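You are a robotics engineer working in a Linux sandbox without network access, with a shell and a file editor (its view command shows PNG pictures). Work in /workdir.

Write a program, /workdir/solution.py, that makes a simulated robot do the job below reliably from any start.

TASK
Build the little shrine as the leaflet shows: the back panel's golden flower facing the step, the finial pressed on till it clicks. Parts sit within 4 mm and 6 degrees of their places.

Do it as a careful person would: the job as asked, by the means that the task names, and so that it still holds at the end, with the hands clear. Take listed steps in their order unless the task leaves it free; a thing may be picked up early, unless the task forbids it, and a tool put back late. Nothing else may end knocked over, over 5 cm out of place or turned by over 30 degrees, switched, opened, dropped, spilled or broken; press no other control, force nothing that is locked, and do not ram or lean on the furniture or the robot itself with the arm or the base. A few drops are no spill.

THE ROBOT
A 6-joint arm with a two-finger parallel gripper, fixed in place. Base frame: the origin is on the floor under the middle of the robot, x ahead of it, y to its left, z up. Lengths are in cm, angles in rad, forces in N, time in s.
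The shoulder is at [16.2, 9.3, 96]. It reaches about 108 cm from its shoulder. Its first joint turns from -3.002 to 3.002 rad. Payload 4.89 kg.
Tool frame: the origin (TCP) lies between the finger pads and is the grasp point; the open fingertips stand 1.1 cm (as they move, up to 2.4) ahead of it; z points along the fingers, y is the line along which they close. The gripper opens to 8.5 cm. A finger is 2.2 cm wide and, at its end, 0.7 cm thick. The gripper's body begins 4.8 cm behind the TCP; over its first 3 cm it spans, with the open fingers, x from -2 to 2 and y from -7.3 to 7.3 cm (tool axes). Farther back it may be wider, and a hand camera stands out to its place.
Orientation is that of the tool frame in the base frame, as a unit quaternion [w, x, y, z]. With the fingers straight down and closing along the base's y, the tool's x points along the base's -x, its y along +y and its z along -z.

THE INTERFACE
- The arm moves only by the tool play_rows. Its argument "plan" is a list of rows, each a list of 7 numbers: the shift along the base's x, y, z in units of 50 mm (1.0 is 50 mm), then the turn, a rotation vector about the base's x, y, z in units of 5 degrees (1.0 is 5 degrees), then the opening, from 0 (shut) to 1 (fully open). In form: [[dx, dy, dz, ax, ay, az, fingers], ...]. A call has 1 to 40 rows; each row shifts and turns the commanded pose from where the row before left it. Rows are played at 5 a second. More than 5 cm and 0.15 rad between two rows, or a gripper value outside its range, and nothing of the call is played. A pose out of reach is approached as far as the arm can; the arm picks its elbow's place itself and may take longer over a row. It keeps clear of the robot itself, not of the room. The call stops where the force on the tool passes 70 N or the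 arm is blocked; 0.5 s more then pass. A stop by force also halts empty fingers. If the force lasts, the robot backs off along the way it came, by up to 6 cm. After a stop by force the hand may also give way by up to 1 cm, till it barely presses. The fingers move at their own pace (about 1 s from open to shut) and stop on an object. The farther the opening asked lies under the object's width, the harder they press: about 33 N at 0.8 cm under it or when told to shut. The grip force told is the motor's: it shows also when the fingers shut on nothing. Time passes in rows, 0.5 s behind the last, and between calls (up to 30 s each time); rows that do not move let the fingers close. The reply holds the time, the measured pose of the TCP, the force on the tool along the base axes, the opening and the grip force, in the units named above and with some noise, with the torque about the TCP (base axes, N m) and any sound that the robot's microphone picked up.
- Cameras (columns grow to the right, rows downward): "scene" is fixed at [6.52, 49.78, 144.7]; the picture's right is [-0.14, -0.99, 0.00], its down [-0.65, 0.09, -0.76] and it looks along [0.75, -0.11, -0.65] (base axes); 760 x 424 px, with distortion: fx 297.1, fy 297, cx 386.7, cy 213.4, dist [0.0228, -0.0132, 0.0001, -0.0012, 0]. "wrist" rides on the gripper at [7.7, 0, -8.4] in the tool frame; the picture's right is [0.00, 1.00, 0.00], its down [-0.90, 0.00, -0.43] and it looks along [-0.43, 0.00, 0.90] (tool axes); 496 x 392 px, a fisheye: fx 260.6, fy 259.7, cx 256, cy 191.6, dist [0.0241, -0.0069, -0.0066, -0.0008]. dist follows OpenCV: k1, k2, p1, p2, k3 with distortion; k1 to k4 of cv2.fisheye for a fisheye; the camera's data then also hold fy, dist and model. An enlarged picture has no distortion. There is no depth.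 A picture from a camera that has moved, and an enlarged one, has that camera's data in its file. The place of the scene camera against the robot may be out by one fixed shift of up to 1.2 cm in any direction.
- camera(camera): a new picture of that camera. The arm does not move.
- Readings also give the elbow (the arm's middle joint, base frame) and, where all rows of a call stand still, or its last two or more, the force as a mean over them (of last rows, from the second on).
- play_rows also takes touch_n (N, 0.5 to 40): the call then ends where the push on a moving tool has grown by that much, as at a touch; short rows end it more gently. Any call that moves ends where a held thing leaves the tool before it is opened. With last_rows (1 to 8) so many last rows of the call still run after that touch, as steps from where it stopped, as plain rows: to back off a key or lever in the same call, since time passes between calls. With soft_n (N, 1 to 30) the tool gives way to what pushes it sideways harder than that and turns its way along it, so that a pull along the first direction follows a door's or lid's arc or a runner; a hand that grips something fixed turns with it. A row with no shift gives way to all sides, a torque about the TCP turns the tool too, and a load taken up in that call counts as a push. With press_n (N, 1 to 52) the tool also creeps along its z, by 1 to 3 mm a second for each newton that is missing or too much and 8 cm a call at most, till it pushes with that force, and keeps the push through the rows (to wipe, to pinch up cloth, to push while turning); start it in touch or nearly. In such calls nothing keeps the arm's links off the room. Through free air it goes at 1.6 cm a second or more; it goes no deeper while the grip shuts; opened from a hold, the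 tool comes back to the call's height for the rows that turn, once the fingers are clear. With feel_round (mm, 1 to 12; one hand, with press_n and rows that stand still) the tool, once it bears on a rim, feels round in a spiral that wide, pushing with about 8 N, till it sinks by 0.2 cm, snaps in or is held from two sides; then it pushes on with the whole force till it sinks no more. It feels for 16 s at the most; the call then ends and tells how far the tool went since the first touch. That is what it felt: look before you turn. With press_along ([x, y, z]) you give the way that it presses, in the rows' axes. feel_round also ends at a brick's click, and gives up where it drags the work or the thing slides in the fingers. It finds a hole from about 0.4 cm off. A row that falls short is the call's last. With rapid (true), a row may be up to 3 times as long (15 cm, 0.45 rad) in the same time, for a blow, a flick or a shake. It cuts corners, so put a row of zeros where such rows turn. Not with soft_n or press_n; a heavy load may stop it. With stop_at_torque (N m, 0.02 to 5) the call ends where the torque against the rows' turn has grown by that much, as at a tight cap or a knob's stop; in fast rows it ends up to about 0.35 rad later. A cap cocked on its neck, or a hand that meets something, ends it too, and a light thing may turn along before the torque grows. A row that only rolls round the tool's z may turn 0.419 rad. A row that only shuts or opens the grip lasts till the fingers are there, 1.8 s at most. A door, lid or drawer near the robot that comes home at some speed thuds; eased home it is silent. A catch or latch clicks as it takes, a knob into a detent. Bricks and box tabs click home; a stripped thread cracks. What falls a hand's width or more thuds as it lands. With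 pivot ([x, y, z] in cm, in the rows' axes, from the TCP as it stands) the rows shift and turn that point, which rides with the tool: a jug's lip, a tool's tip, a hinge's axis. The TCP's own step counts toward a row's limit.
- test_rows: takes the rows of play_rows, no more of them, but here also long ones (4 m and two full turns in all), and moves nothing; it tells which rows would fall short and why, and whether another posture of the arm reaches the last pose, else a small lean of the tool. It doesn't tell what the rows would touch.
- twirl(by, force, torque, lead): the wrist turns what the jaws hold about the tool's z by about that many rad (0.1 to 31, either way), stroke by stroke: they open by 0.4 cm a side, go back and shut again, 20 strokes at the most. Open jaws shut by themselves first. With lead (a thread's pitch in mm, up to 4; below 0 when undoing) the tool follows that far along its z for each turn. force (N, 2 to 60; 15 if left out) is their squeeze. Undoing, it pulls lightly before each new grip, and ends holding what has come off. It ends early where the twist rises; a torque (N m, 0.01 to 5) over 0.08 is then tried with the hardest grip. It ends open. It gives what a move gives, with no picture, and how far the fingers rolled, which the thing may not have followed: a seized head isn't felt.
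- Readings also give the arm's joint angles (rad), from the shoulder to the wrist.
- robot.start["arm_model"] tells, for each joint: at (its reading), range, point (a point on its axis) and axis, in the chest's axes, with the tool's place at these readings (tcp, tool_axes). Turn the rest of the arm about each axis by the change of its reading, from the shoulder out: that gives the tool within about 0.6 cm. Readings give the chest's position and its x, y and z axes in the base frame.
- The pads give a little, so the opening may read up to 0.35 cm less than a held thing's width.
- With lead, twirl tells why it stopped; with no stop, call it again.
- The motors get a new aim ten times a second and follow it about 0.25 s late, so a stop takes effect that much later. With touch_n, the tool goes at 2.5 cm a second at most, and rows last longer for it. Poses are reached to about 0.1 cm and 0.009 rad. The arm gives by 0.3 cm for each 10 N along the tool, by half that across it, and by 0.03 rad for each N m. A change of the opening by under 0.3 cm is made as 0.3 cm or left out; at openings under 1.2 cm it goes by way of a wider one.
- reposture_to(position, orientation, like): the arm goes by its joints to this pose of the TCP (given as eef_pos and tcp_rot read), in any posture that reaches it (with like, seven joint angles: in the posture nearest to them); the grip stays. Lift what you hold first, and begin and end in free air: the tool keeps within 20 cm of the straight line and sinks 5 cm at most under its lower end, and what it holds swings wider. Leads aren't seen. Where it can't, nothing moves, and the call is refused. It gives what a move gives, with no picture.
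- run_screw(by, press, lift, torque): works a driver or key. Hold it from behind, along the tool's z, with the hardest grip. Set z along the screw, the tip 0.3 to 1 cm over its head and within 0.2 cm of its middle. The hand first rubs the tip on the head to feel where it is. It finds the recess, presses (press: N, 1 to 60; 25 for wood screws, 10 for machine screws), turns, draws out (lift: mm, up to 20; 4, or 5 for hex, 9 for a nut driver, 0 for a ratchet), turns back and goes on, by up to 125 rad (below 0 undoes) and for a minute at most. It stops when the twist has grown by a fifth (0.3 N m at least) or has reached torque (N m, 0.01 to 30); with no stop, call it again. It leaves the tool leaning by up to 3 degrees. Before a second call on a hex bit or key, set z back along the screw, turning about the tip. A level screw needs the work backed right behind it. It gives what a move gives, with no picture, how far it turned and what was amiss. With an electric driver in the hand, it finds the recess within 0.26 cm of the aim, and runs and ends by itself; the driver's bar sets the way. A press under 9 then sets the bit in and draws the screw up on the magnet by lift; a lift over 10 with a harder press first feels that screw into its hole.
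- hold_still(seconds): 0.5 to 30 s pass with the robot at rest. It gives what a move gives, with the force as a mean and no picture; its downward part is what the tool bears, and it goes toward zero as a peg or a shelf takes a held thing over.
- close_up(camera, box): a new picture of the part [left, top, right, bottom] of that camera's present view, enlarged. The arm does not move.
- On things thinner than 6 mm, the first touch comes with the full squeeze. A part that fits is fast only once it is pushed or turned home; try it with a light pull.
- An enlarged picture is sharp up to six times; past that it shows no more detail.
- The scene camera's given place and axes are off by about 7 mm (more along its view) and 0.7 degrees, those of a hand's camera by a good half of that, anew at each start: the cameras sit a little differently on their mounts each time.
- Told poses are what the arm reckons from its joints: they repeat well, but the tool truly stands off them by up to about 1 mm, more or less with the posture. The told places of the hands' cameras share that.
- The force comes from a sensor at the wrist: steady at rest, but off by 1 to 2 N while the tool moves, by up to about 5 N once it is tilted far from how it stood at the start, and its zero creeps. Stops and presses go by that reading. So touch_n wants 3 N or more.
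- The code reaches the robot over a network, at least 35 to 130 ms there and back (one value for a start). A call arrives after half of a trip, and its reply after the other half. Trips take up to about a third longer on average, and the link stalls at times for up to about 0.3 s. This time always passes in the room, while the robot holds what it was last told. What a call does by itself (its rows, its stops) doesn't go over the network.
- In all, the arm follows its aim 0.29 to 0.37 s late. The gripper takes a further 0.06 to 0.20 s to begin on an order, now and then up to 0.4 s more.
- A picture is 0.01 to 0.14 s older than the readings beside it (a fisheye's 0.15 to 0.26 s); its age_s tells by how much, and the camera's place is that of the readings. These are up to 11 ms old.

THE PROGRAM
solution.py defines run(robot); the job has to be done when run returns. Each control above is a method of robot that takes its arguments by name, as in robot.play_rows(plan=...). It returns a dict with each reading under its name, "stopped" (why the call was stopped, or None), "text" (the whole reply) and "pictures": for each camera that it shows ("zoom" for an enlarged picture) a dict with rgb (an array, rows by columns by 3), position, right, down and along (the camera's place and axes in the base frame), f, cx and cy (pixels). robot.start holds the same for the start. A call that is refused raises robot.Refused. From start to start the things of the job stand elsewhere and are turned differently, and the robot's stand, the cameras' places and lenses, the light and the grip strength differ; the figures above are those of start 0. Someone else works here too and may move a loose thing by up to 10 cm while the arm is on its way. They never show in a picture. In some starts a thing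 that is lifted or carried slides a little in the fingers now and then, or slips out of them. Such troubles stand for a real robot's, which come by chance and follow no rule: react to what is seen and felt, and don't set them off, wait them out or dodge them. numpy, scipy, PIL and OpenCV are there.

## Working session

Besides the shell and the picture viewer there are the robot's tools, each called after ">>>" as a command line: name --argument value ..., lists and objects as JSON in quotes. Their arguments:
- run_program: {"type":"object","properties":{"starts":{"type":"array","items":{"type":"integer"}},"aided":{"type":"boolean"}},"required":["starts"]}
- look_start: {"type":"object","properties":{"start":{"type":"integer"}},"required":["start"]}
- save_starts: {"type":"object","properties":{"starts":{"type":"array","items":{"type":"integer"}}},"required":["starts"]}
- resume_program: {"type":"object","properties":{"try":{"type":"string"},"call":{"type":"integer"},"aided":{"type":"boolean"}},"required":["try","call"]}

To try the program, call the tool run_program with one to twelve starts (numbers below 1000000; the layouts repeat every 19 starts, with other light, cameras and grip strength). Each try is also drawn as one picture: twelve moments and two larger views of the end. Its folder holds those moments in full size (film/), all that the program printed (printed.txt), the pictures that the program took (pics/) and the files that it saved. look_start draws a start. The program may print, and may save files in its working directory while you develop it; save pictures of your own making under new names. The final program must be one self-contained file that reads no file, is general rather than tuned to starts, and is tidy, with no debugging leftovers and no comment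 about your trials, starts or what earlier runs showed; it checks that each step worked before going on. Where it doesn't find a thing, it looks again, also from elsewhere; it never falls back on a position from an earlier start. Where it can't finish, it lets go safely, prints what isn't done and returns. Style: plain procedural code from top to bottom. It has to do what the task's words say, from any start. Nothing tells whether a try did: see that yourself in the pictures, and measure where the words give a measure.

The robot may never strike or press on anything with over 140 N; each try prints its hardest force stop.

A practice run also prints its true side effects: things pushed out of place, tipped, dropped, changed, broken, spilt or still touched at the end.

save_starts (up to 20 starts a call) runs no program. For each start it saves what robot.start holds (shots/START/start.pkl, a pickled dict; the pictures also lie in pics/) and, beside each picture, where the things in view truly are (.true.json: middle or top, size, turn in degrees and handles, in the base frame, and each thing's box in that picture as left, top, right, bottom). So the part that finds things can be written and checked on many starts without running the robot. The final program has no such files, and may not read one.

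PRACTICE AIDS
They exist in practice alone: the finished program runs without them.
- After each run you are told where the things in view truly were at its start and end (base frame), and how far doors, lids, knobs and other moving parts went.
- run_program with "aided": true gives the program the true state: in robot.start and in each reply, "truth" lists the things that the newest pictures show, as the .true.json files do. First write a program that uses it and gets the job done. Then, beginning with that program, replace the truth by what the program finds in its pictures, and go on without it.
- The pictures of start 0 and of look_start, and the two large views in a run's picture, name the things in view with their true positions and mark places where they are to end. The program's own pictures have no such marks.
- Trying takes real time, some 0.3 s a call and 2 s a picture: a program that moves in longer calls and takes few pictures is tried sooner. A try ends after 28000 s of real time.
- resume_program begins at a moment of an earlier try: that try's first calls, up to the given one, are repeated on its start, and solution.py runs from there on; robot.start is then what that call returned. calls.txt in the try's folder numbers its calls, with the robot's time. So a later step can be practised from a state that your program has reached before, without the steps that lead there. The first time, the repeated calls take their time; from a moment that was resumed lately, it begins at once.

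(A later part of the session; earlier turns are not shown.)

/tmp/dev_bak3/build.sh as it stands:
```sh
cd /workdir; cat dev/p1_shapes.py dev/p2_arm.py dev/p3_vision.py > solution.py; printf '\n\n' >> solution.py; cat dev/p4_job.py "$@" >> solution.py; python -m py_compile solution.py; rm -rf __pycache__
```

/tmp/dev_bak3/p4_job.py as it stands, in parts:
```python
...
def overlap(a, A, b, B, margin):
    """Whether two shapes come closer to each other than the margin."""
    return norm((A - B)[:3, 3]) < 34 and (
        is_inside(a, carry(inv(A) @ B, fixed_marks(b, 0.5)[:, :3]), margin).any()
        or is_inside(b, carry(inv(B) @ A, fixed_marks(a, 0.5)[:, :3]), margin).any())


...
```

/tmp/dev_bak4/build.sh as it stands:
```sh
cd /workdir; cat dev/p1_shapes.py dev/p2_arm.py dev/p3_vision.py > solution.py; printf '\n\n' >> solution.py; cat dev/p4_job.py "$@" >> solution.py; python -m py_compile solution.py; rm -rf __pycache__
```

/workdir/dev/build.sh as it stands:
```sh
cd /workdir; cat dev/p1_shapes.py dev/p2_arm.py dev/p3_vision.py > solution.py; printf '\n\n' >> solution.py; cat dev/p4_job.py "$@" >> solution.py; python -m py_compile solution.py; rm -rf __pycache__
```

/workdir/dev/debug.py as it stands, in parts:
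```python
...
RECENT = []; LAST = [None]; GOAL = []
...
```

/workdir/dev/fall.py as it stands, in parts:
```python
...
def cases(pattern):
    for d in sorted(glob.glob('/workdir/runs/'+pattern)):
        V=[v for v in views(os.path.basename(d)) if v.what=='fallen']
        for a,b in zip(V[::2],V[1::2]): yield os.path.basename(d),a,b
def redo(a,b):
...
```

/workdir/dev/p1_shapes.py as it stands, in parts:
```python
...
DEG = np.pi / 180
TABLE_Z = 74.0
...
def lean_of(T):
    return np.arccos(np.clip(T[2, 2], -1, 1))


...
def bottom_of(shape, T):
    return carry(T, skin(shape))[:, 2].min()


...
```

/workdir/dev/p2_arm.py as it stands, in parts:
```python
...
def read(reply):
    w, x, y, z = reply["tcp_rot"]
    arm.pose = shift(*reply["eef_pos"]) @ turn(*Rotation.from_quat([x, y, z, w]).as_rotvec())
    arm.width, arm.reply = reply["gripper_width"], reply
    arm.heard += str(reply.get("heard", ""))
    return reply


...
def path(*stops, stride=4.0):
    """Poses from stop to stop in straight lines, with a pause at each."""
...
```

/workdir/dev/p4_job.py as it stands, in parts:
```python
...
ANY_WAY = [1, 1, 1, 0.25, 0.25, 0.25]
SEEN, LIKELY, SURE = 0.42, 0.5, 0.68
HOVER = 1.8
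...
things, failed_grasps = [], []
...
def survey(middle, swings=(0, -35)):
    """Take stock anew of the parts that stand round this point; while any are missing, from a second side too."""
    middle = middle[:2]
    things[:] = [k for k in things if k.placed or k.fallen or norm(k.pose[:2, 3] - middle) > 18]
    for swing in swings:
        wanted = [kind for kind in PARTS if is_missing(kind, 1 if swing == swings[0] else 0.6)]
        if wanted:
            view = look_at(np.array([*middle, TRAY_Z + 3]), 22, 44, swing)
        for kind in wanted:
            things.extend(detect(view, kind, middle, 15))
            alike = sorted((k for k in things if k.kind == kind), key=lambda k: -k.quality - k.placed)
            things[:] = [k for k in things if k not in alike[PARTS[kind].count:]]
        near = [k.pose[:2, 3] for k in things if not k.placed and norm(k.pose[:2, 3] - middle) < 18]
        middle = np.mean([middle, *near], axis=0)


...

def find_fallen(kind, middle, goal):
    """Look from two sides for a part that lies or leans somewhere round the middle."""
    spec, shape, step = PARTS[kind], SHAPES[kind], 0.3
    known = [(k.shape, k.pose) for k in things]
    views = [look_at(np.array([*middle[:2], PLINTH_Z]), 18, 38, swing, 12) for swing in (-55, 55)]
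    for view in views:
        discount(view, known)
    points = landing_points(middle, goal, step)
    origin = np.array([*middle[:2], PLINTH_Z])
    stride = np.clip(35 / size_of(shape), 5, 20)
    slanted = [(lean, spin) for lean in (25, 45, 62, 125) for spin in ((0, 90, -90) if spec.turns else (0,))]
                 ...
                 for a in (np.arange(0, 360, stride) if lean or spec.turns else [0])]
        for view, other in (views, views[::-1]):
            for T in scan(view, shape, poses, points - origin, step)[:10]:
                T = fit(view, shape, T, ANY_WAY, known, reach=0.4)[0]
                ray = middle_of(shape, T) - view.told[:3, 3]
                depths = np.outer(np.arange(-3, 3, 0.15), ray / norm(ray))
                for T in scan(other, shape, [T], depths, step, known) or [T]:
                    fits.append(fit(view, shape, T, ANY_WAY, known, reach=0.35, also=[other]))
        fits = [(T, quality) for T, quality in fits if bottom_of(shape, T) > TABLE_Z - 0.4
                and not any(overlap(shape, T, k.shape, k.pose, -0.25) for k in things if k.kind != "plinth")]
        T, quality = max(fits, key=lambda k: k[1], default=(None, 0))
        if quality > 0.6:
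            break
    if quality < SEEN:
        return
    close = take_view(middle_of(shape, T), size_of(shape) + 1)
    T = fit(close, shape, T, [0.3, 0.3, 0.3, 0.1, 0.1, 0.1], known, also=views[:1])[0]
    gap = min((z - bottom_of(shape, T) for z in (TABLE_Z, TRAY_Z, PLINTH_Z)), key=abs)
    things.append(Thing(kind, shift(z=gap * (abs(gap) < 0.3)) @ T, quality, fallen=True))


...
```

```bash
cd /workdir && sed -n 331,620p dev/p4_job.py
```

```text
        if abs(T[2, 1]) < 0.05 and can_hold(thing, T, width, (0, 3)):
            return start, grasp, width, target
    return None


# ---------------------------------------------------------------- picking and placing

def open_to(width):
    arm.opening = min(1.0, width / FULL_OPENING)


def pick(thing, grasp, width):
    """Look at the thing from close by, take it and lift it out; says whether it is in the hand."""
    open_to(width + 1.6)
    for _ in range(3):
        travel(within_reach(thing.pose @ grasp @ shift(z=-7)))
        view = take_view(middle_of(thing.shape, thing.pose), size_of(thing.shape) + 1)
        before = thing.pose
        doubt = [1, 1, 0.04, 0.02, 0.02, 0.15] if thing.fallen else STANDING
        thing.pose, quality = best_fit(view, thing, 1.2, 6, doubt, -1 if thing.fallen else thing.spec.racked)
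        if quality < SEEN:
            return False
        if norm((thing.pose - before)[:3, 3]) < 0.5:
            break
    T = thing.pose @ grasp
    arm.aim = arm.pose
    arrived = go(T @ shift(z=-4), touch_n=12) and go(T, stride=0.5, touch_n=8)
    if arrived:
        settle(T)
    elif thing.fallen:
        arrived = norm((arm.pose - T)[:3, 3]) < 1.3
    hold = inv(arm.pose) @ thing.pose
    if arrived:
        grip(0)
    if not arrived or abs(arm.width - width + 0.1) > 0.35:
        failed_grasps.append(T)
        grip(width + 1.6)
        go(arm.aim @ shift(z=-7))
        return False
    things.remove(thing)
    x, _, z, _, pitch, _ = to_six(hold @ grasp)
    load.hold = load.first_hold = shift(x, 0, z) @ turn(y=pitch) @ inv(grasp)
    load.thing, load.origin = thing, arm.pose @ load.hold
    arm.held_width, arm.heard = arm.width, ""
    go(shift(z=3.5) @ arm.aim, stride=0.5)
    return True


def fit_hold():
    """Fit the held part anew: it may have sunk in the fingers, or swung about the pads."""
    thing = load.thing
    view = take_view(middle_of(thing.shape, arm.pose @ load.hold) - [0, 0, 0.5], size_of(thing.shape) + 0.5)
    others = [(k.shape, k.pose) for k in things]
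    prior = view.tool @ load.first_hold
    pads = shift(*carry(view.tool, np.array([0, 0, tip_length(arm.width) - 1.1]))) @ turn(z=yaw_of(view.tool))
    about = inv(prior) @ pads
    edge_on = arm.width < 1
    doubt = [0.04 if edge_on else 0.2, 0.1, 0.5, 0.005, 0.08, 0.005]
    poses = [pads @ turn(y=a * DEG) @ inv(about) for a in np.arange(-24, 25, 1.5)]
    slides = np.array([(x, 0, z) for x in ([0] if edge_on else np.arange(-0.4, 0.5, 0.1))
                       for z in np.arange(-2, 0.8, 0.1)]) @ pads[:3, :3].T
    guesses = [view.tool @ load.hold] + scan(view, thing.shape, poses, slides, 0.1, others)[:4]
    fits = [fit(view, thing.shape, T, doubt, others, reach=0.15, prior=prior, about=about) for T in guesses]
    T = max(fits, key=lambda k: k[1] + 0.05 * (k is fits[0]))[0]
    if edge_on:
        foot = dict(thing.shape, highest=2.0)
        T = max((fit(view, foot, T @ shift(x), [0.3, 0.1, 1e-4, 1e-5, 1e-5, 1e-5], reach=0.05)
                 for x in (0, -0.08, 0.08, -0.16, 0.16)), key=lambda k: k[1])[0]
    load.hold = inv(view.tool) @ T


def measure_hold():
    """Find out how the part lies in the fingers, twice if it has slid far; says whether it has slid at all."""
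    before = load.hold
    fit_hold()
    if norm((load.hold - before)[:3, 3]) > 0.4:
        fit_hold()
    return norm((load.hold - before)[:3, 3]) > 0.2


def move_built(support, T):
    """Put the support at this pose, and move all that is built along with it."""
    change = T @ inv(support.pose)
    for k in things:
        if k.placed:
            k.pose = change @ k.pose


def measure_support(support, point, radius):
    """Fit the plinth or the topmost part anew: first as a whole, then closely round the point.

    Says whether it stands where it did; if it does not, the plinth is sought from farther off."""
    whole = 0.75 * size_of(support.shape)
    view = take_view(point, max(radius, whole))
    T, quality = best_fit(view, support, 0.6, 0, [1, 1, 1e-4, 1e-5, 1e-5, 0.05])
    if quality < SEEN:
        plinth = placed("plinth")
        T, quality = best_fit(look_at(plinth.pose[:3, 3], 24, 42), plinth, 12, 30, STANDING)
        if quality > LIKELY:
            move_built(plinth, T)
        return False
    move_built(support, T)
    if radius < whole:
        view = take_view(point, radius)
        move_built(support, best_fit(view, support, 0, 0, [0.1, 0.1, 1e-4, 1e-5, 1e-5, 0.001])[0])
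    return True


def tool_over(goal, height, along=0.0, across=0.0):
    """The tool's pose with the held part this high over the goal, and this far off it."""
    T = shift(z=height) @ goal @ inv(load.hold)
    return shift(*carry(turn(z=yaw_of(T)), np.array([along, across, 0]))) @ T


def lower_onto(goal, depth):
    """Lower the held part by feel; says whether it came to rest at the goal's height."""
    above = tool_over(goal, depth + 0.7)
    arm.aim = arm.pose
    if go(above, stride=0.4, touch_n=6):
        settle(above, load.hold[:3, 3])
        go(shift(z=-depth - 1.4) @ arm.aim, stride=0.1, touch_n=6 if depth else 3)
    return -0.5 < (arm.pose @ load.hold - goal)[2, 3] < 0.3


def let_go(pose):
    """Open the fingers on the held part, which is at this pose, and draw back."""
    thing, load.thing, arm.held_width = load.thing, None, 0.0
    thing.pose = pose
    things.append(thing)
    grip(arm.width + 1.1)
    go(arm.aim @ shift(z=-6), stride=1.0)


def put_down(pose):
    """Set the held part down at this pose, on the table or in its rack."""
    depth = 0 if load.thing.fallen else max(load.thing.spec.racked, 0)
    for nudge in NUDGES if depth else NUDGES[:1]:
        travel(tool_over(pose, depth + HOVER))
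        measure_hold()
        if lower_onto(tool_over(pose, 0, *nudge) @ load.hold, depth):
            break
    let_go(pose)


def place(support, seat):
    """Set the held part on its seat and let go of it, or else put it back; says whether it went home."""
    spec = load.thing.spec
    misses = 0
    for _ in NUDGES:
        goal = support.pose @ seat
        travel(within_reach(tool_over(goal, spec.depth + HOVER, *spec.aside)))
        if measure_hold():
            misses = 0
        point = goal[:3, 3] + [0, 0, 0 if spec.aside[0] else spec.depth]
        if spec.aside[1]:
            point -= (load.thing.shape["boxes"][0][2] + 0.5) * turn(z=yaw_of(arm.pose))[:3, 0]
        if not measure_support(support, point, spec.sight):
            continue
        goal = support.pose @ seat
        travel(tool_over(goal, spec.depth + HOVER))
        if spec.aside[0]:
            measure_hold()
        if lower_onto(tool_over(goal, 0, *NUDGES[misses]) @ load.hold, spec.depth):
            let_go(goal)
            return True
        misses += 1
        go(shift(z=(tool_over(goal, spec.depth + HOVER) - arm.aim)[2, 3]) @ arm.aim, stride=0.5)
    put_down(load.origin)
    return False


def is_seated(thing):
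    """Look whether the part sits where it should, and neither high nor aslant."""
    view = take_view(middle_of(thing.shape, thing.pose), size_of(thing.shape) + 1.5)
    others = others_than(thing, view)
    seated = fit(view, thing.shape, thing.pose, [0.1, 0.1, 0.1, 0.01, 0.01, 0.02], others, reach=0.15)[1]
    poses = [thing.pose @ turn(y=a * DEG) for a in range(-12, 13, 3)]
    for guess in scan(view, thing.shape, poses, np.outer(np.arange(0.5, 2.2, 0.1), [0, 0, 1]), 0.1, others)[:1]:
        T, raised = fit(view, thing.shape, guess, [0.1, 0.1, 0.1, 0.03, 0.03, 0.03], others, reach=0.15)
        if raised > seated + 0.1 and (T - thing.pose)[2, 3] > 0.4:
            return False
    return seated > SEEN


def bring_home(thing, support, seat):
    """One go at a part. One that lies too badly to be taken to its seat is only set down better."""
    among_racks = (thing.spec.racked > 0 and lean_of(thing.pose) > 20 * DEG
                   and bottom_of(thing.shape, thing.pose) > TABLE_Z + 0.3)
    plan = not among_racks and plan_hold(thing, support.pose @ seat)
    if plan:
        thing.pose, grasp, width, end = plan
        if pick(thing, grasp, width) and place(support, seat @ end):
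            thing.placed = is_seated(thing)
            thing.fallen = not thing.placed
        return
    plan, thing.fallen = thing.fallen and plan_rescue(thing), True
    if plan:
        thing.pose, grasp, width, target = plan
        if pick(thing, grasp, width):
            put_down(target)
    else:
        failed_grasps.clear()


def build(kind, support, seat):
    """Bring a part of this kind to its seat on the support; one that goes astray is sought and taken anew."""
    plinth = placed("plinth")
    point, dropped = carry(plinth.pose, AROUND[2]), False
    for _ in range(10):
        goal = support.pose @ seat
        search(kind, goal, point, dropped)
        loose = sorted((k for k in things if k.kind == kind and not k.placed),
                       key=lambda k: (not k.fallen, (inv(plinth.pose) @ k.pose)[0, 3]))
        if not loose:
            raise Unfinished(f"no {kind} is to be found")
        thing = next((k for k in loose if k.fallen or plan_hold(k, goal)), loose[0])
        try:
            bring_home(thing, support, seat)
        except Slipped:
            thing.pose, thing.fallen = arm.pose @ load.hold, True
            load.thing, arm.held_width = None, 0.0
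        if thing.placed:
            return
        things[:] = [k for k in things if k is not thing]
        point, dropped = middle_of(thing.shape, thing.pose), thing.fallen
    raise Unfinished(f"the {kind} could not be brought home")


def press_finial():
    """Press on the finial's tip with one shut fingertip, harder and harder till it clicks."""
    finial, heading = placed("finial"), yaw_of(arm.pose)
    arm.opening = 0.0
    for tilt in (0, -5, -10, -15):
        T = shift(*finial.pose[:3, 3] + [0, 0, 3.6]) @ hand_turn(heading, tilt * DEG) @ shift(0, 0.35, -tip_length(0))
        if reachable(shift(z=2) @ T):
            break
    for _ in range(2):
        travel(shift(z=2) @ T)
        if not go(shift(z=-0.6) @ T, stride=0.1, touch_n=4):
            for force in (10, 17, 24, 31, 38, 45, 52):
                if "snap" not in arm.heard:
                    read(arm.robot.play_rows(plan=[[0] * 7] * 8, press_n=force, press_along=[0, 0, -1]))
        go(shift(z=7) @ arm.aim, stride=1.0)
        if "snap" in arm.heard:
            return
    raise Unfinished("the finial has not clicked")


def check_shrine():
    """Stand back and look whether the tower is still in place."""
    look_at(placed("tier").pose[:3, 3], 12, 28, -90, -30)
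    astray = [kind for kind in ("roof", "tier", "dome", "finial") if not is_seated(placed(kind))]
    if astray:
        raise Unfinished("out of place: " + ", ".join(astray))


def run(robot):
    arm.robot = robot
    read(robot.start)
    arm.aim = arm.pose
    camera.lens = robot.start["pictures"]["wrist"]
    camera.place = inv(arm.pose) @ told_pose(camera.lens)
    try:
        find_plinth()
        for tray in AROUND[:2]:
            survey(carry(placed("plinth").pose, tray))
        for kind, support, seat in STEPS:
            build(kind, placed(support), seat)
        press_finial()
        check_shrine()
        print("The shrine is built.")
    except (Unfinished, robot.Refused) as why:
        print("Not done:", why)
        if load.thing:
            with suppress(Slipped, robot.Refused):
                put_down(load.origin)
```

```bash
cd /workdir && cat dev/debug.py dev/sum.py dev/exp2.py dev/fall.py /tmp/e7.py
```

```text
# ---- debug
import pickle, traceback, time, sys
np.set_printoptions(precision=2, suppress=True, linewidth=170)
LOG = open('log.txt', 'w'); SHOTS = []; VIEWS = []
def log(*a):
    print('[%5.1f]' % (arm.reply['time'] if arm.reply else 0), *a, file=LOG, flush=True)
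def six(T): 
    d = to_six(T); return '(%.2f %.2f %.2f|%.1f %.1f %.1f)' % (*d[:3], *d[3:] / DEG)
def overlay(view, items, label):
    im = view.rgb.copy()
    for shape, T, others in items:
        P, at, n = seen_marks(view, shape, T, float(2 ** np.round(np.log2(7 / pixels_per_cm(view, T)))), others)
        for u, v in at: cv2.circle(im, (int(round(u * 16)), int(round(v * 16))), 9, (0, 255, 255), -1, cv2.LINE_AA, 4)
    cv2.putText(im, '%d %s' % (len(SHOTS), label), (4, 16), 0, .55, (255, 255, 255), 2)
    cv2.imwrite('o%03d.jpg' % len(SHOTS), im[..., ::-1], [1, 92]); SHOTS.append(label)
    return len(SHOTS) - 1
def keep(view, **k):
    VIEWS.append(dict(rgb=view.rgb, f=view.f, middle=view.middle, told=view.told, tool=view.tool, width=arm.width, error=camera.error,
        things=[(t.kind, t.pose, t.placed) for t in things], load=(load.thing.kind, load.hold) if load.thing else None, shot=len(SHOTS) - 1, **k))
RECENT = []; LAST = [None]; GOAL = []
def wrapf(name):
    def deco(g):
        f = globals()[name]; globals()[name] = lambda *a, **k: g(f, *a, **k)
    return deco
@wrapf('take_view')
def _(f, *a): LAST[0] = f(*a); RECENT[:] = RECENT[-3:] + [LAST[0]]; return LAST[0]
@wrapf('play')
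def _(f, poses, **k):
    ok = f(poses, **k)
    if poses and not ok and k.get('touch_n') not in (3, 4, 6): log('   play', k, ok, 'miss', six(inv(poses[-1]) @ arm.pose), 'F', np.array(arm.reply['contact_force']), np.array(arm.reply['wrist_torque']), str(arm.reply['stopped'])[8:44], [l for l in arm.reply if 'sound' in l or 'reach' in l] or '', arm.reply.get('sound', ''),
        'REL ' + six(inv(GOAL[0].pose @ GOAL[1]) @ arm.pose @ load.hold) if load.thing and GOAL else '')
    elif 'sound' in arm.reply['text']: log('   sound', arm.reply['text'][-150:])
    return ok
@wrapf('settle')
def _(f, T, point=np.zeros(3)):
    t = arm.reply['time']; f(T, point)
    if load.thing: log('   settle', (carry(T, point) - carry(arm.pose, point)) @ T[:3, :3], to_six(inv(T) @ arm.pose)[3:] / DEG, '%.1fs' % (arm.reply['time'] - t))
@wrapf('grip')
def _(f, w):
    f(w)
    if not w: log('   grip', w, arm.width, arm.reply['grip_force'], 'F', np.array(arm.reply['contact_force']))
@wrapf('best_fit')
def _(f, view, thing, span, *a):
    T, q = f(view, thing, span, *a)
    if things:
        n = overlay(view, [(thing.shape, T, others_than(thing, view))], '%s %.2f' % (thing.kind, q)); keep(view, what='fit', kind=thing.kind, T=T, before=thing.pose)
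        log('  #%d fit' % n, thing.kind, 'q %.2f' % q, six(inv(thing.pose) @ T))
    return T, q
@wrapf('fit_hold')
def _(f, *a):
    h = load.hold; f(*a); v = LAST[0]; q = match(v, load.thing.shape, v.tool @ load.hold, 0, [(k.shape, k.pose) for k in things]).quality
    n = overlay(v, [(load.thing.shape, v.tool @ load.hold, ())], 'hold %.2f' % q); keep(v, what='hold', kind=load.thing.kind, T=v.tool @ load.hold, before=v.tool @ h, first=load.first_hold)
    log('  #%d hold' % n, np.round(q, 2), six(inv(h) @ load.hold), arm.width, true_of(load.thing.kind, v.tool @ load.hold)); return q
def true_of(kind, T):
    c = [t for t in TRUTH if kind in t['name'] and 'tray' not in t['name']]
    if not c: return ''
    m = carry(T, np.array([0, 0, dict(panel=4.9, rail=2.4, pillar=6.25, roof=2.15, tier=1.45, dome=1.7, finial=1.8)[kind]])); t = min(c, key=lambda t: norm(m - t['centre']))
    return 'true-est %s tilt %s/%.0f' % ((t['centre'] - m) @ turn(z=yaw_of(arm.pose))[:3, :3], t.get('tilt'), lean_of(T) / DEG)
FITS = []
@wrapf('fit')
def _(f, *a, **k): FITS[:] = FITS[-3:] + [f(*a, **k)]; return FITS[-1]
@wrapf('is_seated')
def _(f, t):
    T = t.pose; ok = f(t); v = LAST[0]
    n = overlay(v, [(t.shape, FITS[-2][0], others_than(t, v))], 'seated %s' % ok); keep(v, what='seated', kind=t.kind, T=T)
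    log('  #%d seated' % n, t.kind, ok, '%.2f %.2f' % (FITS[-2][1], FITS[-1][1]), six(inv(T) @ FITS[-2][0]), 'NOTE' if not ok or FITS[-2][1] < max(.6, FITS[-1][1] + .05) else ''); return ok
@wrapf('put_down')
def _(f, p): log('NOTE put_down', six(p)); return f(p)
def true_pose(kind, T):
    c = [t for t in TRUTH if kind in t['name'] and 'tray' not in t['name']]
    if not c: return ''
    m = middle_of(SHAPES[kind], T); t = min(c, key=lambda t: norm(m - t['centre']))
    return 'true-est %s tilt %s' % (t['centre'] - m, t.get('tilt'))
@wrapf('find_fallen')
def _(f, kind, middle, goal):
    n = len(things); t0 = time.process_time(); RECENT.clear(); f(kind, middle, goal); t = things[-1] if len(things) > n else None
    for v in RECENT[:2]: k = overlay(v, [(t.shape, t.pose, ())] if t else [], 'fallen'); keep(v, what='fallen', kind=kind, at=middle, goal=goal, found=t and t.pose, truth=[x for x in TRUTH if kind in x['name']])
    log('NOTE #%d fallen' % k, kind, t and 'q %.2f at %s lean %.0f bottom %.2f %s' % (t.quality, carry(inv(placed('plinth').pose), middle_of(t.shape, t.pose)).round(1), lean_of(t.pose) / DEG, bottom_of(t.shape, t.pose), true_pose(kind, t.pose)), '%.0fs' % (time.process_time() - t0))
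def hand_of(T): return 'yaw %.0f tilt %.0f' % (yaw_of(T) / DEG, 180 - lean_of(T) / DEG) + ('u' if T[2, 0] > 0 else 'd')
@wrapf('plan_rescue')
def _(f, t):
    r = f(t); log('NOTE rescue', r and 'w %.1f %s -> %s lean %.0f' % (r[2], hand_of(r[0] @ r[1]), hand_of(r[3] @ r[1]), lean_of(r[3]) / DEG)); return r
@wrapf('lower_onto')
def _(f, g, d):
    ok = f(g, d); r = inv(g) @ arm.pose @ load.hold; log('   lowered', ok, six(r), 'NOTE' if not ok or abs(r[2, 3]) > .2 else ''); return ok
@wrapf('calibrate')
def _(f, p): ok = f(p); log('calibrate', ok, six(p.pose), six(camera.error)); return ok
@wrapf('survey')
def _(f, *a):
    f(*a); n = overlay(LAST[0], [(t.shape, t.pose, ()) for t in things], 'survey'); keep(LAST[0], what='survey', at=a[0])
    log('#%d survey' % n, ' '.join('%s%.0f(%.0f,%.0f)' % (t.kind[:3], 100 * t.quality, *t.pose[:2, 3]) for t in things if not t.placed))
@wrapf('detect')
def _(f, v, kind, middle, half):
    r = f(v, kind, middle, half); LAST[0] = v
    for t in r:
        if TRUTH and not any(kind in k['name'] and 'tray' not in k['name'] and norm(t.pose[:2, 3] - k['centre'][:2]) < 1.5 for k in TRUTH): log('NOTE false', kind, '%.2f' % t.quality, t.pose[:2, 3])
    return r
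@wrapf('plan_hold')
def _(f, t, g):
    r = f(t, g)
    if t.fallen or not r or sys._getframe(2).f_code.co_name == 'bring_home': log('plan', t.kind, r and (hand_of(r[0] @ r[1]) + ' -> ' + hand_of(g @ r[3] @ r[1])), 'NOTE' * t.fallen); return r
@wrapf('run')
def _(f, robot):
    try: f(robot)
    except Exception: log(traceback.format_exc()[-1500:]); print('EXC')
    log('end', time.process_time()); pickle.dump(VIEWS, open('views.pkl', 'wb'))
TRUTH = []; NCALL = [0]; CHECK = []
class Counted:
    def __init__(s, r): s.r = r; s.start = r.start; s.Refused = r.Refused
    def __getattr__(s, n):
        def g(**k):
            NCALL[0] += 1; r = getattr(s.r, n)(**k)
            if 'truth' in r: TRUTH[:] = r['truth']
            if r.get('heard'): log('   HEARD', r['heard'], k.get('press_n', ''), 'call', NCALL[0])
            if r.get('stopped') and 'as much as was asked' not in r['stopped']: log('   STOPPED', r['stopped'][:150], r['eef_pos'], 'call', NCALL[0])
            return r
        return g
def checkpoint(tag, **k):
    log('CHECK', len(CHECK), tag, 'call', NCALL[0])
    CHECK.append(pickle.dumps(dict(call=NCALL[0], things=[(t.kind, t.pose, t.placed, t.fallen) for t in things], load=(load.thing.kind, load.hold) if load.thing else None,
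        origin=load.origin, cam=vars(camera), aim=arm.aim, pose=arm.pose, width=arm.width, opening=arm.opening, **k)))
    open('check%d.pkl' % (len(CHECK) - 1), 'wb').write(CHECK[-1])
def restore(robot, path):
    c = pickle.load(open('/workdir/runs/' + path, 'rb')); arm.robot = Counted(robot); NCALL[0] = c['call']
    things[:] = [Thing(*t[:2]) for t in c['things']]; [vars(k).update(placed=t[2], fallen=len(t) > 3 and t[3]) for k, t in zip(things, c['things'])]; vars(camera).update(c['cam']); arm.aim, arm.pose, arm.width, arm.opening = c['aim'], c['pose'], c['width'], c['opening']
    arm.reply = dict(time=0)
    if c['load']: load.thing, load.hold, load.first_hold, load.origin = Thing(c['load'][0], np.eye(4)), c['load'][1], c['load'][1], c['origin']; arm.held_width = arm.width
    return c
@wrapf('place')
def _(f, support, seat): GOAL[:] = support, seat; checkpoint('place ' + load.thing.kind, seat=seat, support=support.kind); return f(support, seat)
@wrapf('build')
def _(f, kind, *a): checkpoint('build ' + kind); return f(kind, *a)
@wrapf('run')
def _(f, robot): f(Counted(robot))
import sys,glob,re
for d in sorted(glob.glob('/workdir/runs/'+sys.argv[1])):
    L=open(d+'/log.txt').read().split('\n'); print('==',d[14:],L[-2][:30], open(d+'/printed.txt').read().strip()[:100]); cur=''; n=0; ns=0
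    for l in L:
        m=re.search(r'CHECK (\d+) (\w+) (\w+) call (\d+)',l)
        if m: cur=f'{m[3]}[{m[1]}@{m[4]}]'; n=0; continue
        odd=False
        if ' play ' in l:
            if False: pass
            else: odd="touch_n': 4" not in l and not any('snap' in k for k in L[L.index(l)-1:L.index(l)])
        m=re.search(r'(fit \w+ q|hold) ([\d.]+) \((\S+) (\S+) (\S+)\|(\S+) (\S+) (\S+)\)',l)
        if m: x=[abs(float(k)) for k in m.groups()[2:]]; odd=float(m[2])<.6 or max(x[:3])>(.17 if m[1]=='hold' else .45) or max(x[3:])>(1.5 if m[1]=='hold' else 2.5)
        if 'survey' in l: ns+=1; odd=ns>2 or (ns==2 and l.count('(')!=11)
        if 'HEARD' in l or 'STOPPED' in l or 'False (' in l or 'None' in l[:25] or 'NOTE' in l or not l.startswith('['): odd=bool(l)
        if 'fit' in l[:20] and 0: odd=False
        n+=odd
        if odd and n<=int((sys.argv+[9])[2]) and 'thud' not in l and 'false fin' not in l and 'seated tier True' not in l: print('  ',cur,re.sub(r"\{'touch_n': (\d)\}|miss \([^)]*\)(?=.*REL)|in row \d+: the force on the tool\S* \S*|  +",lambda m:' t'+m[1] if m[1] else ' ',l[7:].replace('NOTE ',''))[:140])


import os
RUN = int(os.getcwd().split('/')[-1][:3]); RNG = np.random.default_rng(RUN); WHICH = (8, 9, 10)
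def run(robot):
    c = restore(robot, {2: '019_start2/check16.pkl', 5: '019_start5/check16.pkl'}[START]); read(robot.start); arm.aim = arm.pose
    for kind, support, seat in STEPS[sum(k.placed for k in things) - 1:]:
        try: build(kind, placed(support), seat)
        except Exception: log(traceback.format_exc()[-200:]); print('EXC'); break
    else: press_finial(); check_shrine()
    log('end', time.process_time()); pickle.dump(VIEWS, open('views.pkl', 'wb'))
AROUND = AROUND[:4]
exec(open('/workdir/dev/off.py').read()); exec(open('/workdir/dev/p4_job.py').read())
import os
def cases(pattern):
    for d in sorted(glob.glob('/workdir/runs/'+pattern)):
        V=[v for v in views(os.path.basename(d)) if v.what=='fallen']
        for a,b in zip(V[::2],V[1::2]): yield os.path.basename(d),a,b
def redo(a,b):
    global look_at,take_view
    camera.error=a.error; things[:]=[Thing(*t[:2]) for t in a.things]
    for k,t in zip(things,a.things): k.placed=t[2]
    if a.found is not None: things.pop()
    it=iter((a,b)); look_at=lambda *x:next(it); take_view=lambda *x:b; arm.width=a.width
    n=len(things); t0=time.time(); find_fallen(a.kind,a.at,a.goal)
    if len(things)==n: return 'None %.0fs'%(time.time()-t0)
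    t=things[-1]; m=middle_of(t.shape,t.pose); tr=min(a.truth,key=lambda k:norm(m-k['centre']),default=None)
    return 'q %.2f lean %.0f err %s tilt %s %.0fs'%(t.quality,lean_of(t.pose)/DEG,tr and (tr['centre']-m).round(2),tr and tr['tilt'],time.time()-t0)
exec(open('/workdir/dev/fall.py').read())
name,a,b=next(cases('027*'))
f0=fit
def fit(*x,**k):
    r=f0(*x,**k)
    if 'also' in k and r[1]>.3: print('  ',middle_of(x[1],r[0]).round(1),'%.0f->%.0f'%(lean_of(x[2])/DEG,lean_of(r[0])/DEG),round(r[1],2))
    return r
print(redo(a,b))
S=SHAPES['tier']
for yaw in range(0,360,10):
    T=resting(S,turn(z=yaw*DEG)@turn(y=150*DEG),np.array([90.2,-10.6,74.5])); r=f0(a,S,T,ANY_WAY,reach=.35,also=[b])
    if r[1]>.45: print(yaw,r[1],lean_of(r[0])/DEG,[match(v,S,r[0],0).quality for v in (a,b)],middle_of(S,r[0]),bottom_of(S,r[0]))
```

```bash
cd /workdir && grep -h "fallen" runs/0{18,20,21,22,23,24,25,26,27}*/log.txt 2>/dev/null | grep -v None | cut -c9-150 | head -70
```

```text
NOTE #1 fallen rail q 0.62 at [-8.5  1.6  0.3] lean 91 bottom 77.00 true-est [ 0.07 -0.06 -0.04] tilt 90 10s
NOTE #5 fallen rail q 0.85 at [  0.1 -16.9  -0.7] lean 0 bottom 74.00 true-est [ 0.01 -0.1   0.06] tilt 0 10s
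NOTE #27 fallen rail q 0.84 at [  0.2 -16.8  -0.7] lean 1 bottom 74.00 true-est [-0.01 -0.05  0.07] tilt 0 10s
NOTE #14 fallen rail q 0.64 at [-5.6  1.2  2.4] lean 0 bottom 77.00 true-est [-0.06 -0.    0.01] tilt 0 11s
NOTE #32 fallen pillar q 0.75 at [-24.7  -4.5  -1.4] lean 90 bottom 74.50 true-est [-0.04 -0.04  0.  ] tilt 90 14s
NOTE #35 fallen pillar q 0.73 at [-24.1  -4.3  -1.4] lean 90 bottom 74.50 true-est [-0.07 -0.07  0.  ] tilt 90 13s
NOTE #38 fallen pillar q 0.75 at [-23.7  -4.3  -1.4] lean 90 bottom 74.50 true-est [0.02 0.   0.  ] tilt 90 13s
NOTE #41 fallen pillar q 0.72 at [-23.2  -4.   -1.4] lean 90 bottom 74.50 true-est [-0.02 -0.03  0.01] tilt 90 13s
NOTE #44 fallen pillar q 0.75 at [-22.5  -4.   -1.4] lean 90 bottom 74.50 true-est [-0.03 -0.03  0.01] tilt 90 13s
NOTE #47 fallen pillar q 0.75 at [-22.   -4.1  -1.4] lean 90 bottom 74.50 true-est [ 0.01 -0.05  0.01] tilt 90 13s
NOTE #50 fallen pillar q 0.74 at [-21.5  -4.1  -1.4] lean 90 bottom 74.50 true-est [-0.08 -0.01  0.01] tilt 90 13s
NOTE #53 fallen pillar q 0.75 at [-21.1  -4.2  -1.4] lean 90 bottom 74.50 true-est [-0.04  0.02  0.01] tilt 90 14s
NOTE #56 fallen pillar q 0.74 at [-20.8  -4.3  -1.4] lean 90 bottom 74.50 true-est [-0.07 -0.07  0.  ] tilt 90 13s
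NOTE #19 fallen pillar q 0.79 at [-17.4  16.7  -0.7] lean 99 bottom 74.50 true-est [-0.03 -0.01 -0.16] tilt 99 13s
NOTE #23 fallen pillar q 0.79 at [ -0.1 -17.   -1.9] lean 90 bottom 74.00 true-est [-0.09 -0.04 -0.01] tilt 90 14s
NOTE #26 fallen pillar q 0.82 at [  2.8 -18.5  -1.9] lean 90 bottom 74.00 true-est [-0.04 -0.03 -0.01] tilt 90 14s
NOTE #54 fallen tier q 0.72 at [ 10.3 -10.9  -0.9] lean 14 bottom 74.00 true-est [-0.06 -0.12  0.07] tilt 16 9s
NOTE #63 fallen dome q 0.57 at [ 2.4 -9.  -0.3] lean 118 bottom 75.06 true-est [-0.08 -0.08 -0.1 ] tilt 119 16s
NOTE #67 fallen dome q 0.79 at [  0.9 -16.   -1.6] lean 134 bottom 74.00 true-est [-0.   -0.08 -0.11] tilt 135 8s
NOTE #71 fallen dome q 0.78 at [  0.3 -17.   -1.6] lean 134 bottom 74.00 true-est [-0.03 -0.02 -0.11] tilt 134 8s
NOTE #75 fallen dome q 0.75 at [  0.  -17.   -1.6] lean 134 bottom 74.00 true-est [-0.02 -0.04 -0.11] tilt 134 7s
NOTE #79 fallen dome q 0.75 at [  0.  -17.   -1.6] lean 134 bottom 74.00 true-est [-0.   -0.02 -0.1 ] tilt 134 8s
NOTE #83 fallen dome q 0.75 at [  0.1 -17.1  -1.6] lean 134 bottom 74.00 true-est [-0.02 -0.06 -0.1 ] tilt 134 8s
NOTE #87 fallen dome q 0.76 at [  0.1 -17.   -1.6] lean 134 bottom 74.00 true-est [-0.08 -0.03 -0.11] tilt 134 7s
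NOTE #91 fallen dome q 0.74 at [  0.  -17.1  -1.6] lean 134 bottom 74.00 true-est [-0.07 -0.08 -0.11] tilt 134 7s
NOTE #95 fallen dome q 0.76 at [ -0.  -17.1  -1.6] lean 134 bottom 74.00 true-est [-0.06 -0.02 -0.11] tilt 134 7s
NOTE #9 fallen rail q 0.74 at [-28.8 -13.6  -0.1] lean 1 bottom 74.50 true-est [-0.03  0.01  0.01] tilt 0 9s
NOTE #27 fallen pillar q 0.58 at [-19.5  -1.1   3.8] lean 1 bottom 74.50 true-est [-0.13  0.04  0.05] tilt 1 30s
NOTE #44 fallen roof q 0.75 at [24.1  4.  -0.4] lean 0 bottom 74.50 true-est [-0.05  0.11 -0.04] tilt 0 13s
NOTE #46 fallen roof q 0.73 at [24.1  4.  -0.4] lean 0 bottom 74.50 true-est [-0.08  0.11 -0.04] tilt 0 13s
NOTE #48 fallen roof q 0.72 at [24.1  4.  -0.4] lean 0 bottom 74.50 true-est [-0.05  0.1  -0.05] tilt 0 13s
NOTE #50 fallen roof q 0.70 at [24.1  4.  -0.4] lean 0 bottom 74.50 true-est [-0.05  0.11 -0.04] tilt 0 13s
NOTE #52 fallen roof q 0.72 at [24.1  4.  -0.4] lean 0 bottom 74.50 true-est [-0.05  0.09 -0.04] tilt 0 13s
NOTE #54 fallen roof q 0.77 at [24.1  4.1 -0.4] lean 0 bottom 74.50 true-est [-0.09  0.07 -0.04] tilt 0 13s
NOTE #56 fallen roof q 0.73 at [24.1  4.  -0.4] lean 0 bottom 74.50 true-est [-0.08  0.11 -0.04] tilt 0 13s
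NOTE #58 fallen roof q 0.75 at [24.1  4.  -0.4] lean 0 bottom 74.50 true-est [-0.06  0.09 -0.02] tilt 0 13s
NOTE #60 fallen roof q 0.74 at [24.1  4.  -0.4] lean 0 bottom 74.50 true-est [-0.05  0.09 -0.05] tilt 0 13s
NOTE #34 fallen pillar q 0.73 at [-23.2  -1.5   0. ] lean 90 bottom 75.93 true-est [-0.06  0.02 -0.03] tilt 90 14s
NOTE #37 fallen pillar q 0.76 at [-23.2  -1.5   0. ] lean 90 bottom 75.92 true-est [-0.06  0.01 -0.  ] tilt 90 13s
NOTE #40 fallen pillar q 0.75 at [-23.2  -1.5   0. ] lean 90 bottom 75.92 true-est [-0.06  0.02 -0.01] tilt 90 13s
NOTE #43 fallen pillar q 0.73 at [-23.2  -1.4   0. ] lean 90 bottom 75.93 true-est [-0.08 -0.   -0.01] tilt 90 13s
NOTE #46 fallen pillar q 0.74 at [-23.2  -1.4  -0. ] lean 90 bottom 75.88 true-est [-0.05 -0.02  0.02] tilt 90 13s
NOTE #49 fallen pillar q 0.76 at [-23.2  -1.4  -0. ] lean 90 bottom 75.90 true-est [-0.07 -0.    0.01] tilt 90 13s
NOTE #52 fallen pillar q 0.76 at [-23.2  -1.4  -0. ] lean 90 bottom 75.89 true-est [-0.08  0.01  0.02] tilt 90 13s
NOTE #55 fallen pillar q 0.76 at [-23.2  -1.4  -0. ] lean 90 bottom 75.89 true-est [-0.09  0.    0.02] tilt 90 13s
NOTE #58 fallen pillar q 0.76 at [-23.2  -1.4  -0. ] lean 90 bottom 75.90 true-est [-0.09 -0.    0.01] tilt 90 14s
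NOTE #14 fallen rail q 0.71 at [-21.1  -9.8  -0.1] lean 2 bottom 74.50 true-est [-0.04 -0.04  0.01] tilt 0 8s
NOTE #17 fallen rail q 0.56 at [-12.7  -9.4  -2. ] lean 73 bottom 74.00 true-est [-0.07 -0.06 -0.04] tilt 73 32s
NOTE #20 fallen rail q 0.56 at [-12.7  -9.3  -2. ] lean 73 bottom 74.00 true-est [-0.09 -0.09 -0.03] tilt 73 30s
NOTE #24 fallen rail q 0.80 at [ -0.2 -17.3  -2.7] lean 90 bottom 74.00 true-est [ 0.01 -0.01 -0.02] tilt 90 9s
NOTE #28 fallen rail q 0.81 at [  0.1 -17.   -0.6] lean 0 bottom 74.00 true-est [-0.08 -0.01  0.01] tilt 0 9s
NOTE #46 fallen pillar q 0.77 at [-29.   -5.   -1.4] lean 90 bottom 74.50 true-est [ 0. -0.  0.] tilt 90 14s
NOTE #49 fallen pillar q 0.79 at [-29.   -5.   -1.4] lean 90 bottom 74.50 true-est [-0.01 -0.02  0.  ] tilt 90 13s
NOTE #52 fallen pillar q 0.76 at [-29.   -5.   -1.4] lean 90 bottom 74.50 true-est [-0.02 -0.01 -0.01] tilt 90 13s
NOTE #55 fallen pillar q 0.78 at [-29.   -5.1  -1.4] lean 90 bottom 74.50 true-est [0.02 0.01 0.01] tilt 90 12s
NOTE #58 fallen pillar q 0.76 at [-29.   -5.   -1.4] lean 90 bottom 74.50 true-est [-0.05  0.    0.01] tilt 90 13s
NOTE #61 fallen pillar q 0.79 at [-29.   -4.8  -1.4] lean 90 bottom 74.50 true-est [-0.05 -0.07  0.  ] tilt 90 13s
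NOTE #64 fallen pillar q 0.77 at [-29.   -4.8  -1.4] lean 90 bottom 74.50 true-est [-0.04 -0.06  0.01] tilt 90 13s
NOTE #67 fallen pillar q 0.79 at [-29.   -4.8  -1.4] lean 90 bottom 74.50 true-est [-0.04 -0.04  0.01] tilt 90 13s
NOTE #70 fallen pillar q 0.77 at [-29.   -4.8  -1.4] lean 90 bottom 74.50 true-est [-0.06 -0.06  0.  ] tilt 90 13s
NOTE #20 fallen pillar q 0.79 at [-18.4  13.7  -0.4] lean 90 bottom 75.54 true-est [-0.03 -0.04 -0.14] tilt 90 13s
NOTE #24 fallen pillar q 0.79 at [ -0.  -16.9  -1.9] lean 90 bottom 74.00 true-est [-0.01 -0.08  0.  ] tilt 90 13s
NOTE #52 fallen tier q 0.71 at [ 10.4 -10.9  -0.9] lean 14 bottom 74.00 true-est [-0.07 -0.05  0.06] tilt 16 9s
NOTE #77 fallen dome q 0.47 at [13.4 21.1  1.9] lean 43 bottom 76.38 true-est [-36.81 -42.17 -77.24] tilt 0 14s
NOTE #82 fallen dome q 0.47 at [12.  31.1 -1.6] lean 138 bottom 74.00 true-est [-40.61 -51.51 -73.69] tilt 0 13s
NOTE #85 fallen dome q 0.46 at [12.5 31.  -0.4] lean 119 bottom 74.97 true-est [-41.02 -51.18 -74.89] tilt 0 13s
NOTE #90 fallen dome q 0.48 at [17.2 37.1  1.5] lean 68 bottom 76.04 true-est [-48.16 -54.12 -76.77] tilt 0 13s
NOTE #95 fallen dome q 0.48 at [13.6 37.9  1.3] lean 116 bottom 76.66 true-est [-45.43 -56.65 -76.6 ] tilt 0 13s
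NOTE #98 fallen dome q 0.51 at [14.6 44.3 -1.1] lean 132 bottom 74.50 true-est [-49.51 -61.6  -74.23] tilt 0 13s
NOTE #9 fallen rail q 0.75 at [-28.8 -13.3  -0.1] lean 1 bottom 74.50 true-est [-0.07 -0.01  0.01] tilt 0 8s
```

```bash
cd /workdir && cp -r dev /tmp/dev_bak5 && python - <<'E'
import sys; sys.path.insert(0,'dev'); from ed import sub
sub('p4_job.py','''        fits = [(T, quality) for T, quality in fits if bottom_of(shape, T) > TABLE_Z - 0.4
                and not any(overlap(shape, T, k.shape, k.pose, -0.25) for k in things if k.kind != "plinth")]
        T, quality = max(fits, key=lambda k: k[1], default=(None, 0))
        if quality > 0.6:
            break
    if quality < SEEN:
        return
''','''        fits = [(T, quality) for T, quality in fits if bottom_of(shape, T) > TABLE_Z - 0.4
                and all(quality > PLAIN and not k.placed and k.kind != kind for k in in_place_of(shape, T))]
        T, quality = max(fits, key=lambda k: k[1], default=(None, 0))
        if quality > PLAIN:
            break
    if quality < LIKELY + 0.03:
        return
    things[:] = [k for k in things if k not in in_place_of(shape, T)]
''')
sub('p4_job.py','''def find_fallen(kind, middle, goal):
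    """Look from two sides for a part that lies or leans somewhere round the middle."""
''','''def in_place_of(shape, T):
    """The parts that cannot be where they were last seen if this shape is here."""
    return [k for k in things if k.kind != "plinth" and overlap(shape, T, k.shape, k.pose, -0.25)]


def find_fallen(kind, middle, goal):
    """Look from two sides for a part that lies or leans somewhere round the middle."""
''')
sub('p4_job.py','SEEN, LIKELY, SURE = 0.42, 0.5, 0.68','SEEN, LIKELY, PLAIN, SURE = 0.42, 0.5, 0.6, 0.68')
sub('p4_job.py','swings[0] else 0.6)]','swings[0] else PLAIN)]')
E
cat > /tmp/e8.py <<'E'
exec(open('/workdir/dev/fall.py').read())
name,a,b=next(cases('027*'))
print(redo(a,b))
E
python /tmp/e8.py; sh dev/build.sh dev/debug.py; ls runs | tail -3
```

```text
None 10s
025_start30
026_start2
027_start2
```

```bash
cd /workdir && python /tmp/e7.py 2>&1 | head -30; grep -n "fallen\|CHECK\|HEARD\|DROP\|drop" runs/027_start2/log.txt | cut -c1-170 | head -20; cat dev/drop.py
```

```text
   [ 90.2 -10.6  76. ] 150->150 0.67
   [ 90.2 -10.6  76. ] 150->150 0.67
   [ 90. -11.  76.] 89->86 0.34
   [ 90.4 -10.9  75.7] 23->22 0.36
   [ 90.4 -10.6  76.1] 16->18 0.4
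   [ 90. -11.  76.] 89->86 0.35
   [ 90.3 -10.2  75.6] 94->91 0.31
   [ 90.4 -10.6  76.1] 15->18 0.4
   [ 90.4 -10.6  76.1] 16->18 0.39
   [ 90.3 -10.7  76.3] 14->14 0.37
   [ 90.2 -10.6  76. ] 151->150 0.67
   [ 90.2 -10.6  76. ] 151->150 0.67
   [ 90.6 -10.8  76.2] 8->9 0.39
   [ 90.7 -10.8  76.2] 15->12 0.4
   [ 90.5 -10.9  76.5] 18->13 0.4
   [ 90.6 -10.8  76. ] 159->158 0.38
   [ 90.4 -10.9  76.3] 6->4 0.39
   [ 90.7 -10.6  75.7] 150->151 0.4
   [ 90.3 -11.1  77.2] 18->23 0.35
   [ 90.4 -10.9  76.3] 6->4 0.39
   [ 90.2 -10.6  76. ] 150->150 0.67
None 10s
100 0.679362948768925 149.5209131151846 [np.float64(0.6599361538122361), np.float64(0.6987897437256139)] [ 90.172 -10.566  75.992] 74.52893312440928
110 0.6836408573368797 149.57756833589616 [np.float64(0.6676751215933446), np.float64(0.6996065930804148)] [ 90.171 -10.568  75.992] 74.52716721129468
120 0.6807751122453907 149.5627343898804 [np.float64(0.6633487766605386), np.float64(0.6982014478302428)] [ 90.172 -10.567  75.992] 74.52859835564031
130 0.6236475415701641 149.31456394021976 [np.float64(0.6341132690471444), np.float64(0.6131818140931837)] [ 90.167 -10.576  75.977] 74.47326771075501
1:[336.2] CHECK 0 build tier call 170
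5:[349.4] CHECK 1 place tier call 176
6:[352.5] NOTE DROP tier 0.80 at [10.7 -7.1 13.3]
7:[352.5]    HEARD thud  call 178
8:[355.7] CHECK 2 drop tier call 179
9:[364.2] NOTE #2 fallen tier q 0.42 at [24.4 -7.3 -0. ] lean 58 bottom 74.00 true-est [ 0.09  0.   -1.05] tilt 150 33s
12:[407.7] NOTE #5 fallen tier None 27s
13:[442.4] NOTE #7 fallen tier q 0.44 at [-20.7 -12.1  -0.6] lean 131 bottom 74.50 true-est [ 36.   -27.59  -0.49] tilt 150 27s
17:[483.2] NOTE #10 fallen tier q 0.45 at [-20.8 -12.9   2. ] lean 123 bottom 77.00 true-est [ 36.59 -27.13  -3.13] tilt 150 27s
22:[524.2] NOTE #13 fallen tier q 0.46 at [-20.8 -13.    2. ] lean 124 bottom 77.00 true-est [ 36.68 -27.05  -3.12] tilt 150 26s
26:[564.2] NOTE #16 fallen tier q 0.46 at [-20.7 -13.    2. ] lean 124 bottom 77.00 true-est [ 36.63 -27.02  -3.11] tilt 150 26s
30:[604.4] NOTE #19 fallen tier q 0.46 at [-20.8 -13.    2. ] lean 124 bottom 77.00 true-est [ 36.66 -27.06  -3.1 ] tilt 150 26s
34:[644.6] NOTE #22 fallen tier q 0.46 at [-20.8 -13.    2. ] lean 124 bottom 77.00 true-est [ 36.72 -27.08  -3.12] tilt 150 26s
38:[684.9] NOTE #25 fallen tier q 0.44 at [-20.8 -13.    2. ] lean 124 bottom 77.00 true-est [ 36.68 -27.05  -3.12] tilt 150 26s
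42:[725.1] NOTE #28 fallen tier q 0.43 at [-20.8 -13.    2. ] lean 124 bottom 77.00 true-est [ 36.73 -27.02  -3.14] tilt 150 26s


# ---- practice drops
import os
START = int(os.getcwd().split('start')[-1]); RNG = np.random.default_rng(START); DROP = []; PLACES = [0]
WHICH = [(1, 4, 8, 10), (2, 5, 7, 9), (3, 8, 9, 10), (6, 7, 10), (0,)][START // 1000 % 5]
@wrapf('place')
def _(f, support, seat):
    n = sum(k.placed for k in things) - 1
    if n in WHICH and n not in PLACES[1:]: PLACES.append(n); DROP.append(RNG.uniform(0.0, 1.15))
    return f(support, seat)
@wrapf('play')
def _(f, poses, **k):
    if DROP and load.thing and len(poses) > 4:
        s = DROP.pop(); n = int(np.clip(s * (len(poses) - 3), 1, len(poses) - 3)); f(poses[:n], **k)
        T = arm.pose @ load.hold
        log('NOTE DROP', load.thing.kind, '%.2f' % s, 'at', carry(inv(placed('plinth').pose), T[:3, 3]).round(1))
        arm.robot.play_rows(plan=[[0] * 6 + [min(1, (arm.width + 1.2) / 8.5)]] * 4); read(arm.robot.play_rows(plan=[[0] * 6 + [min(1, (arm.width + 1.2) / 8.5)]] * 3))
        arm.opening = min(1, arm.width / 8.5); arm.aim = arm.pose
        checkpoint('drop ' + load.thing.kind)
        raise Slipped
    return f(poses, **k)
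```

```bash
cd /workdir && cat > /tmp/e8.py <<'E'
exec(open('/workdir/dev/fall.py').read())
name,a,b=next(cases('027*'))
print([(t[0],t[1][:3,3].round(1).tolist(),t[2]) for t in a.things if not t[2]], a.found is not None)
i0=in_place_of
def in_place_of(s,T):
    r=i0(s,T)
    if abs(lean_of(T)/DEG-150)<3: print([k.kind for k in r], bottom_of(s,T))
    return r
print(redo(a,b))
E
python /tmp/e8.py
```

```text
[('dome', [92.4, -13.9, 74.5], False), ('finial', [96.8, -17.9, 74.5], False), ('tier', [89.7, -9.5, 76.2], False)] True
['dome'] 74.51849548360549
['dome'] 74.52348193152976
['dome'] 74.53823828293662
['dome'] 74.52290358260149
['dome'] 74.02436982437536
['dome'] 74.53823828293662
['dome'] 74.53823828293662
['dome'] 74.53823828293662
['dome'] 74.53823828293662
['dome'] 74.53823828293662
['dome'] 74.53823828293662
['dome'] 74.53823828293662
['dome'] 74.53823828293662
['dome'] 74.53823828293662
['dome'] 74.53823828293662
['dome'] 74.53823828293662
None 9s
```

```bash
cd /workdir && python - <<'E'
import sys; sys.path.insert(0,'dev'); from ed import sub
sub('fall.py',"n=len(things); t0=time.time(); find_fallen(a.kind,a.at,a.goal)\n    if len(things)==n:","n=list(things); t0=time.time(); find_fallen(a.kind,a.at,a.goal)\n    if things[-1] in n:")
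sub('debug.py',"n = len(things); t0 = time.process_time(); RECENT.clear(); f(kind, middle, goal); t = things[-1] if len(things) > n else None","n = list(things); t0 = time.process_time(); RECENT.clear(); f(kind, middle, goal); t = things[-1] if things[-1] not in n else None")
E
python /tmp/e8.py | tail -1; sh dev/build.sh dev/debug.py
```

```text
q 0.67 lean 150 err [ 0.02 -0.02 -0.05] tilt 150 9s
```

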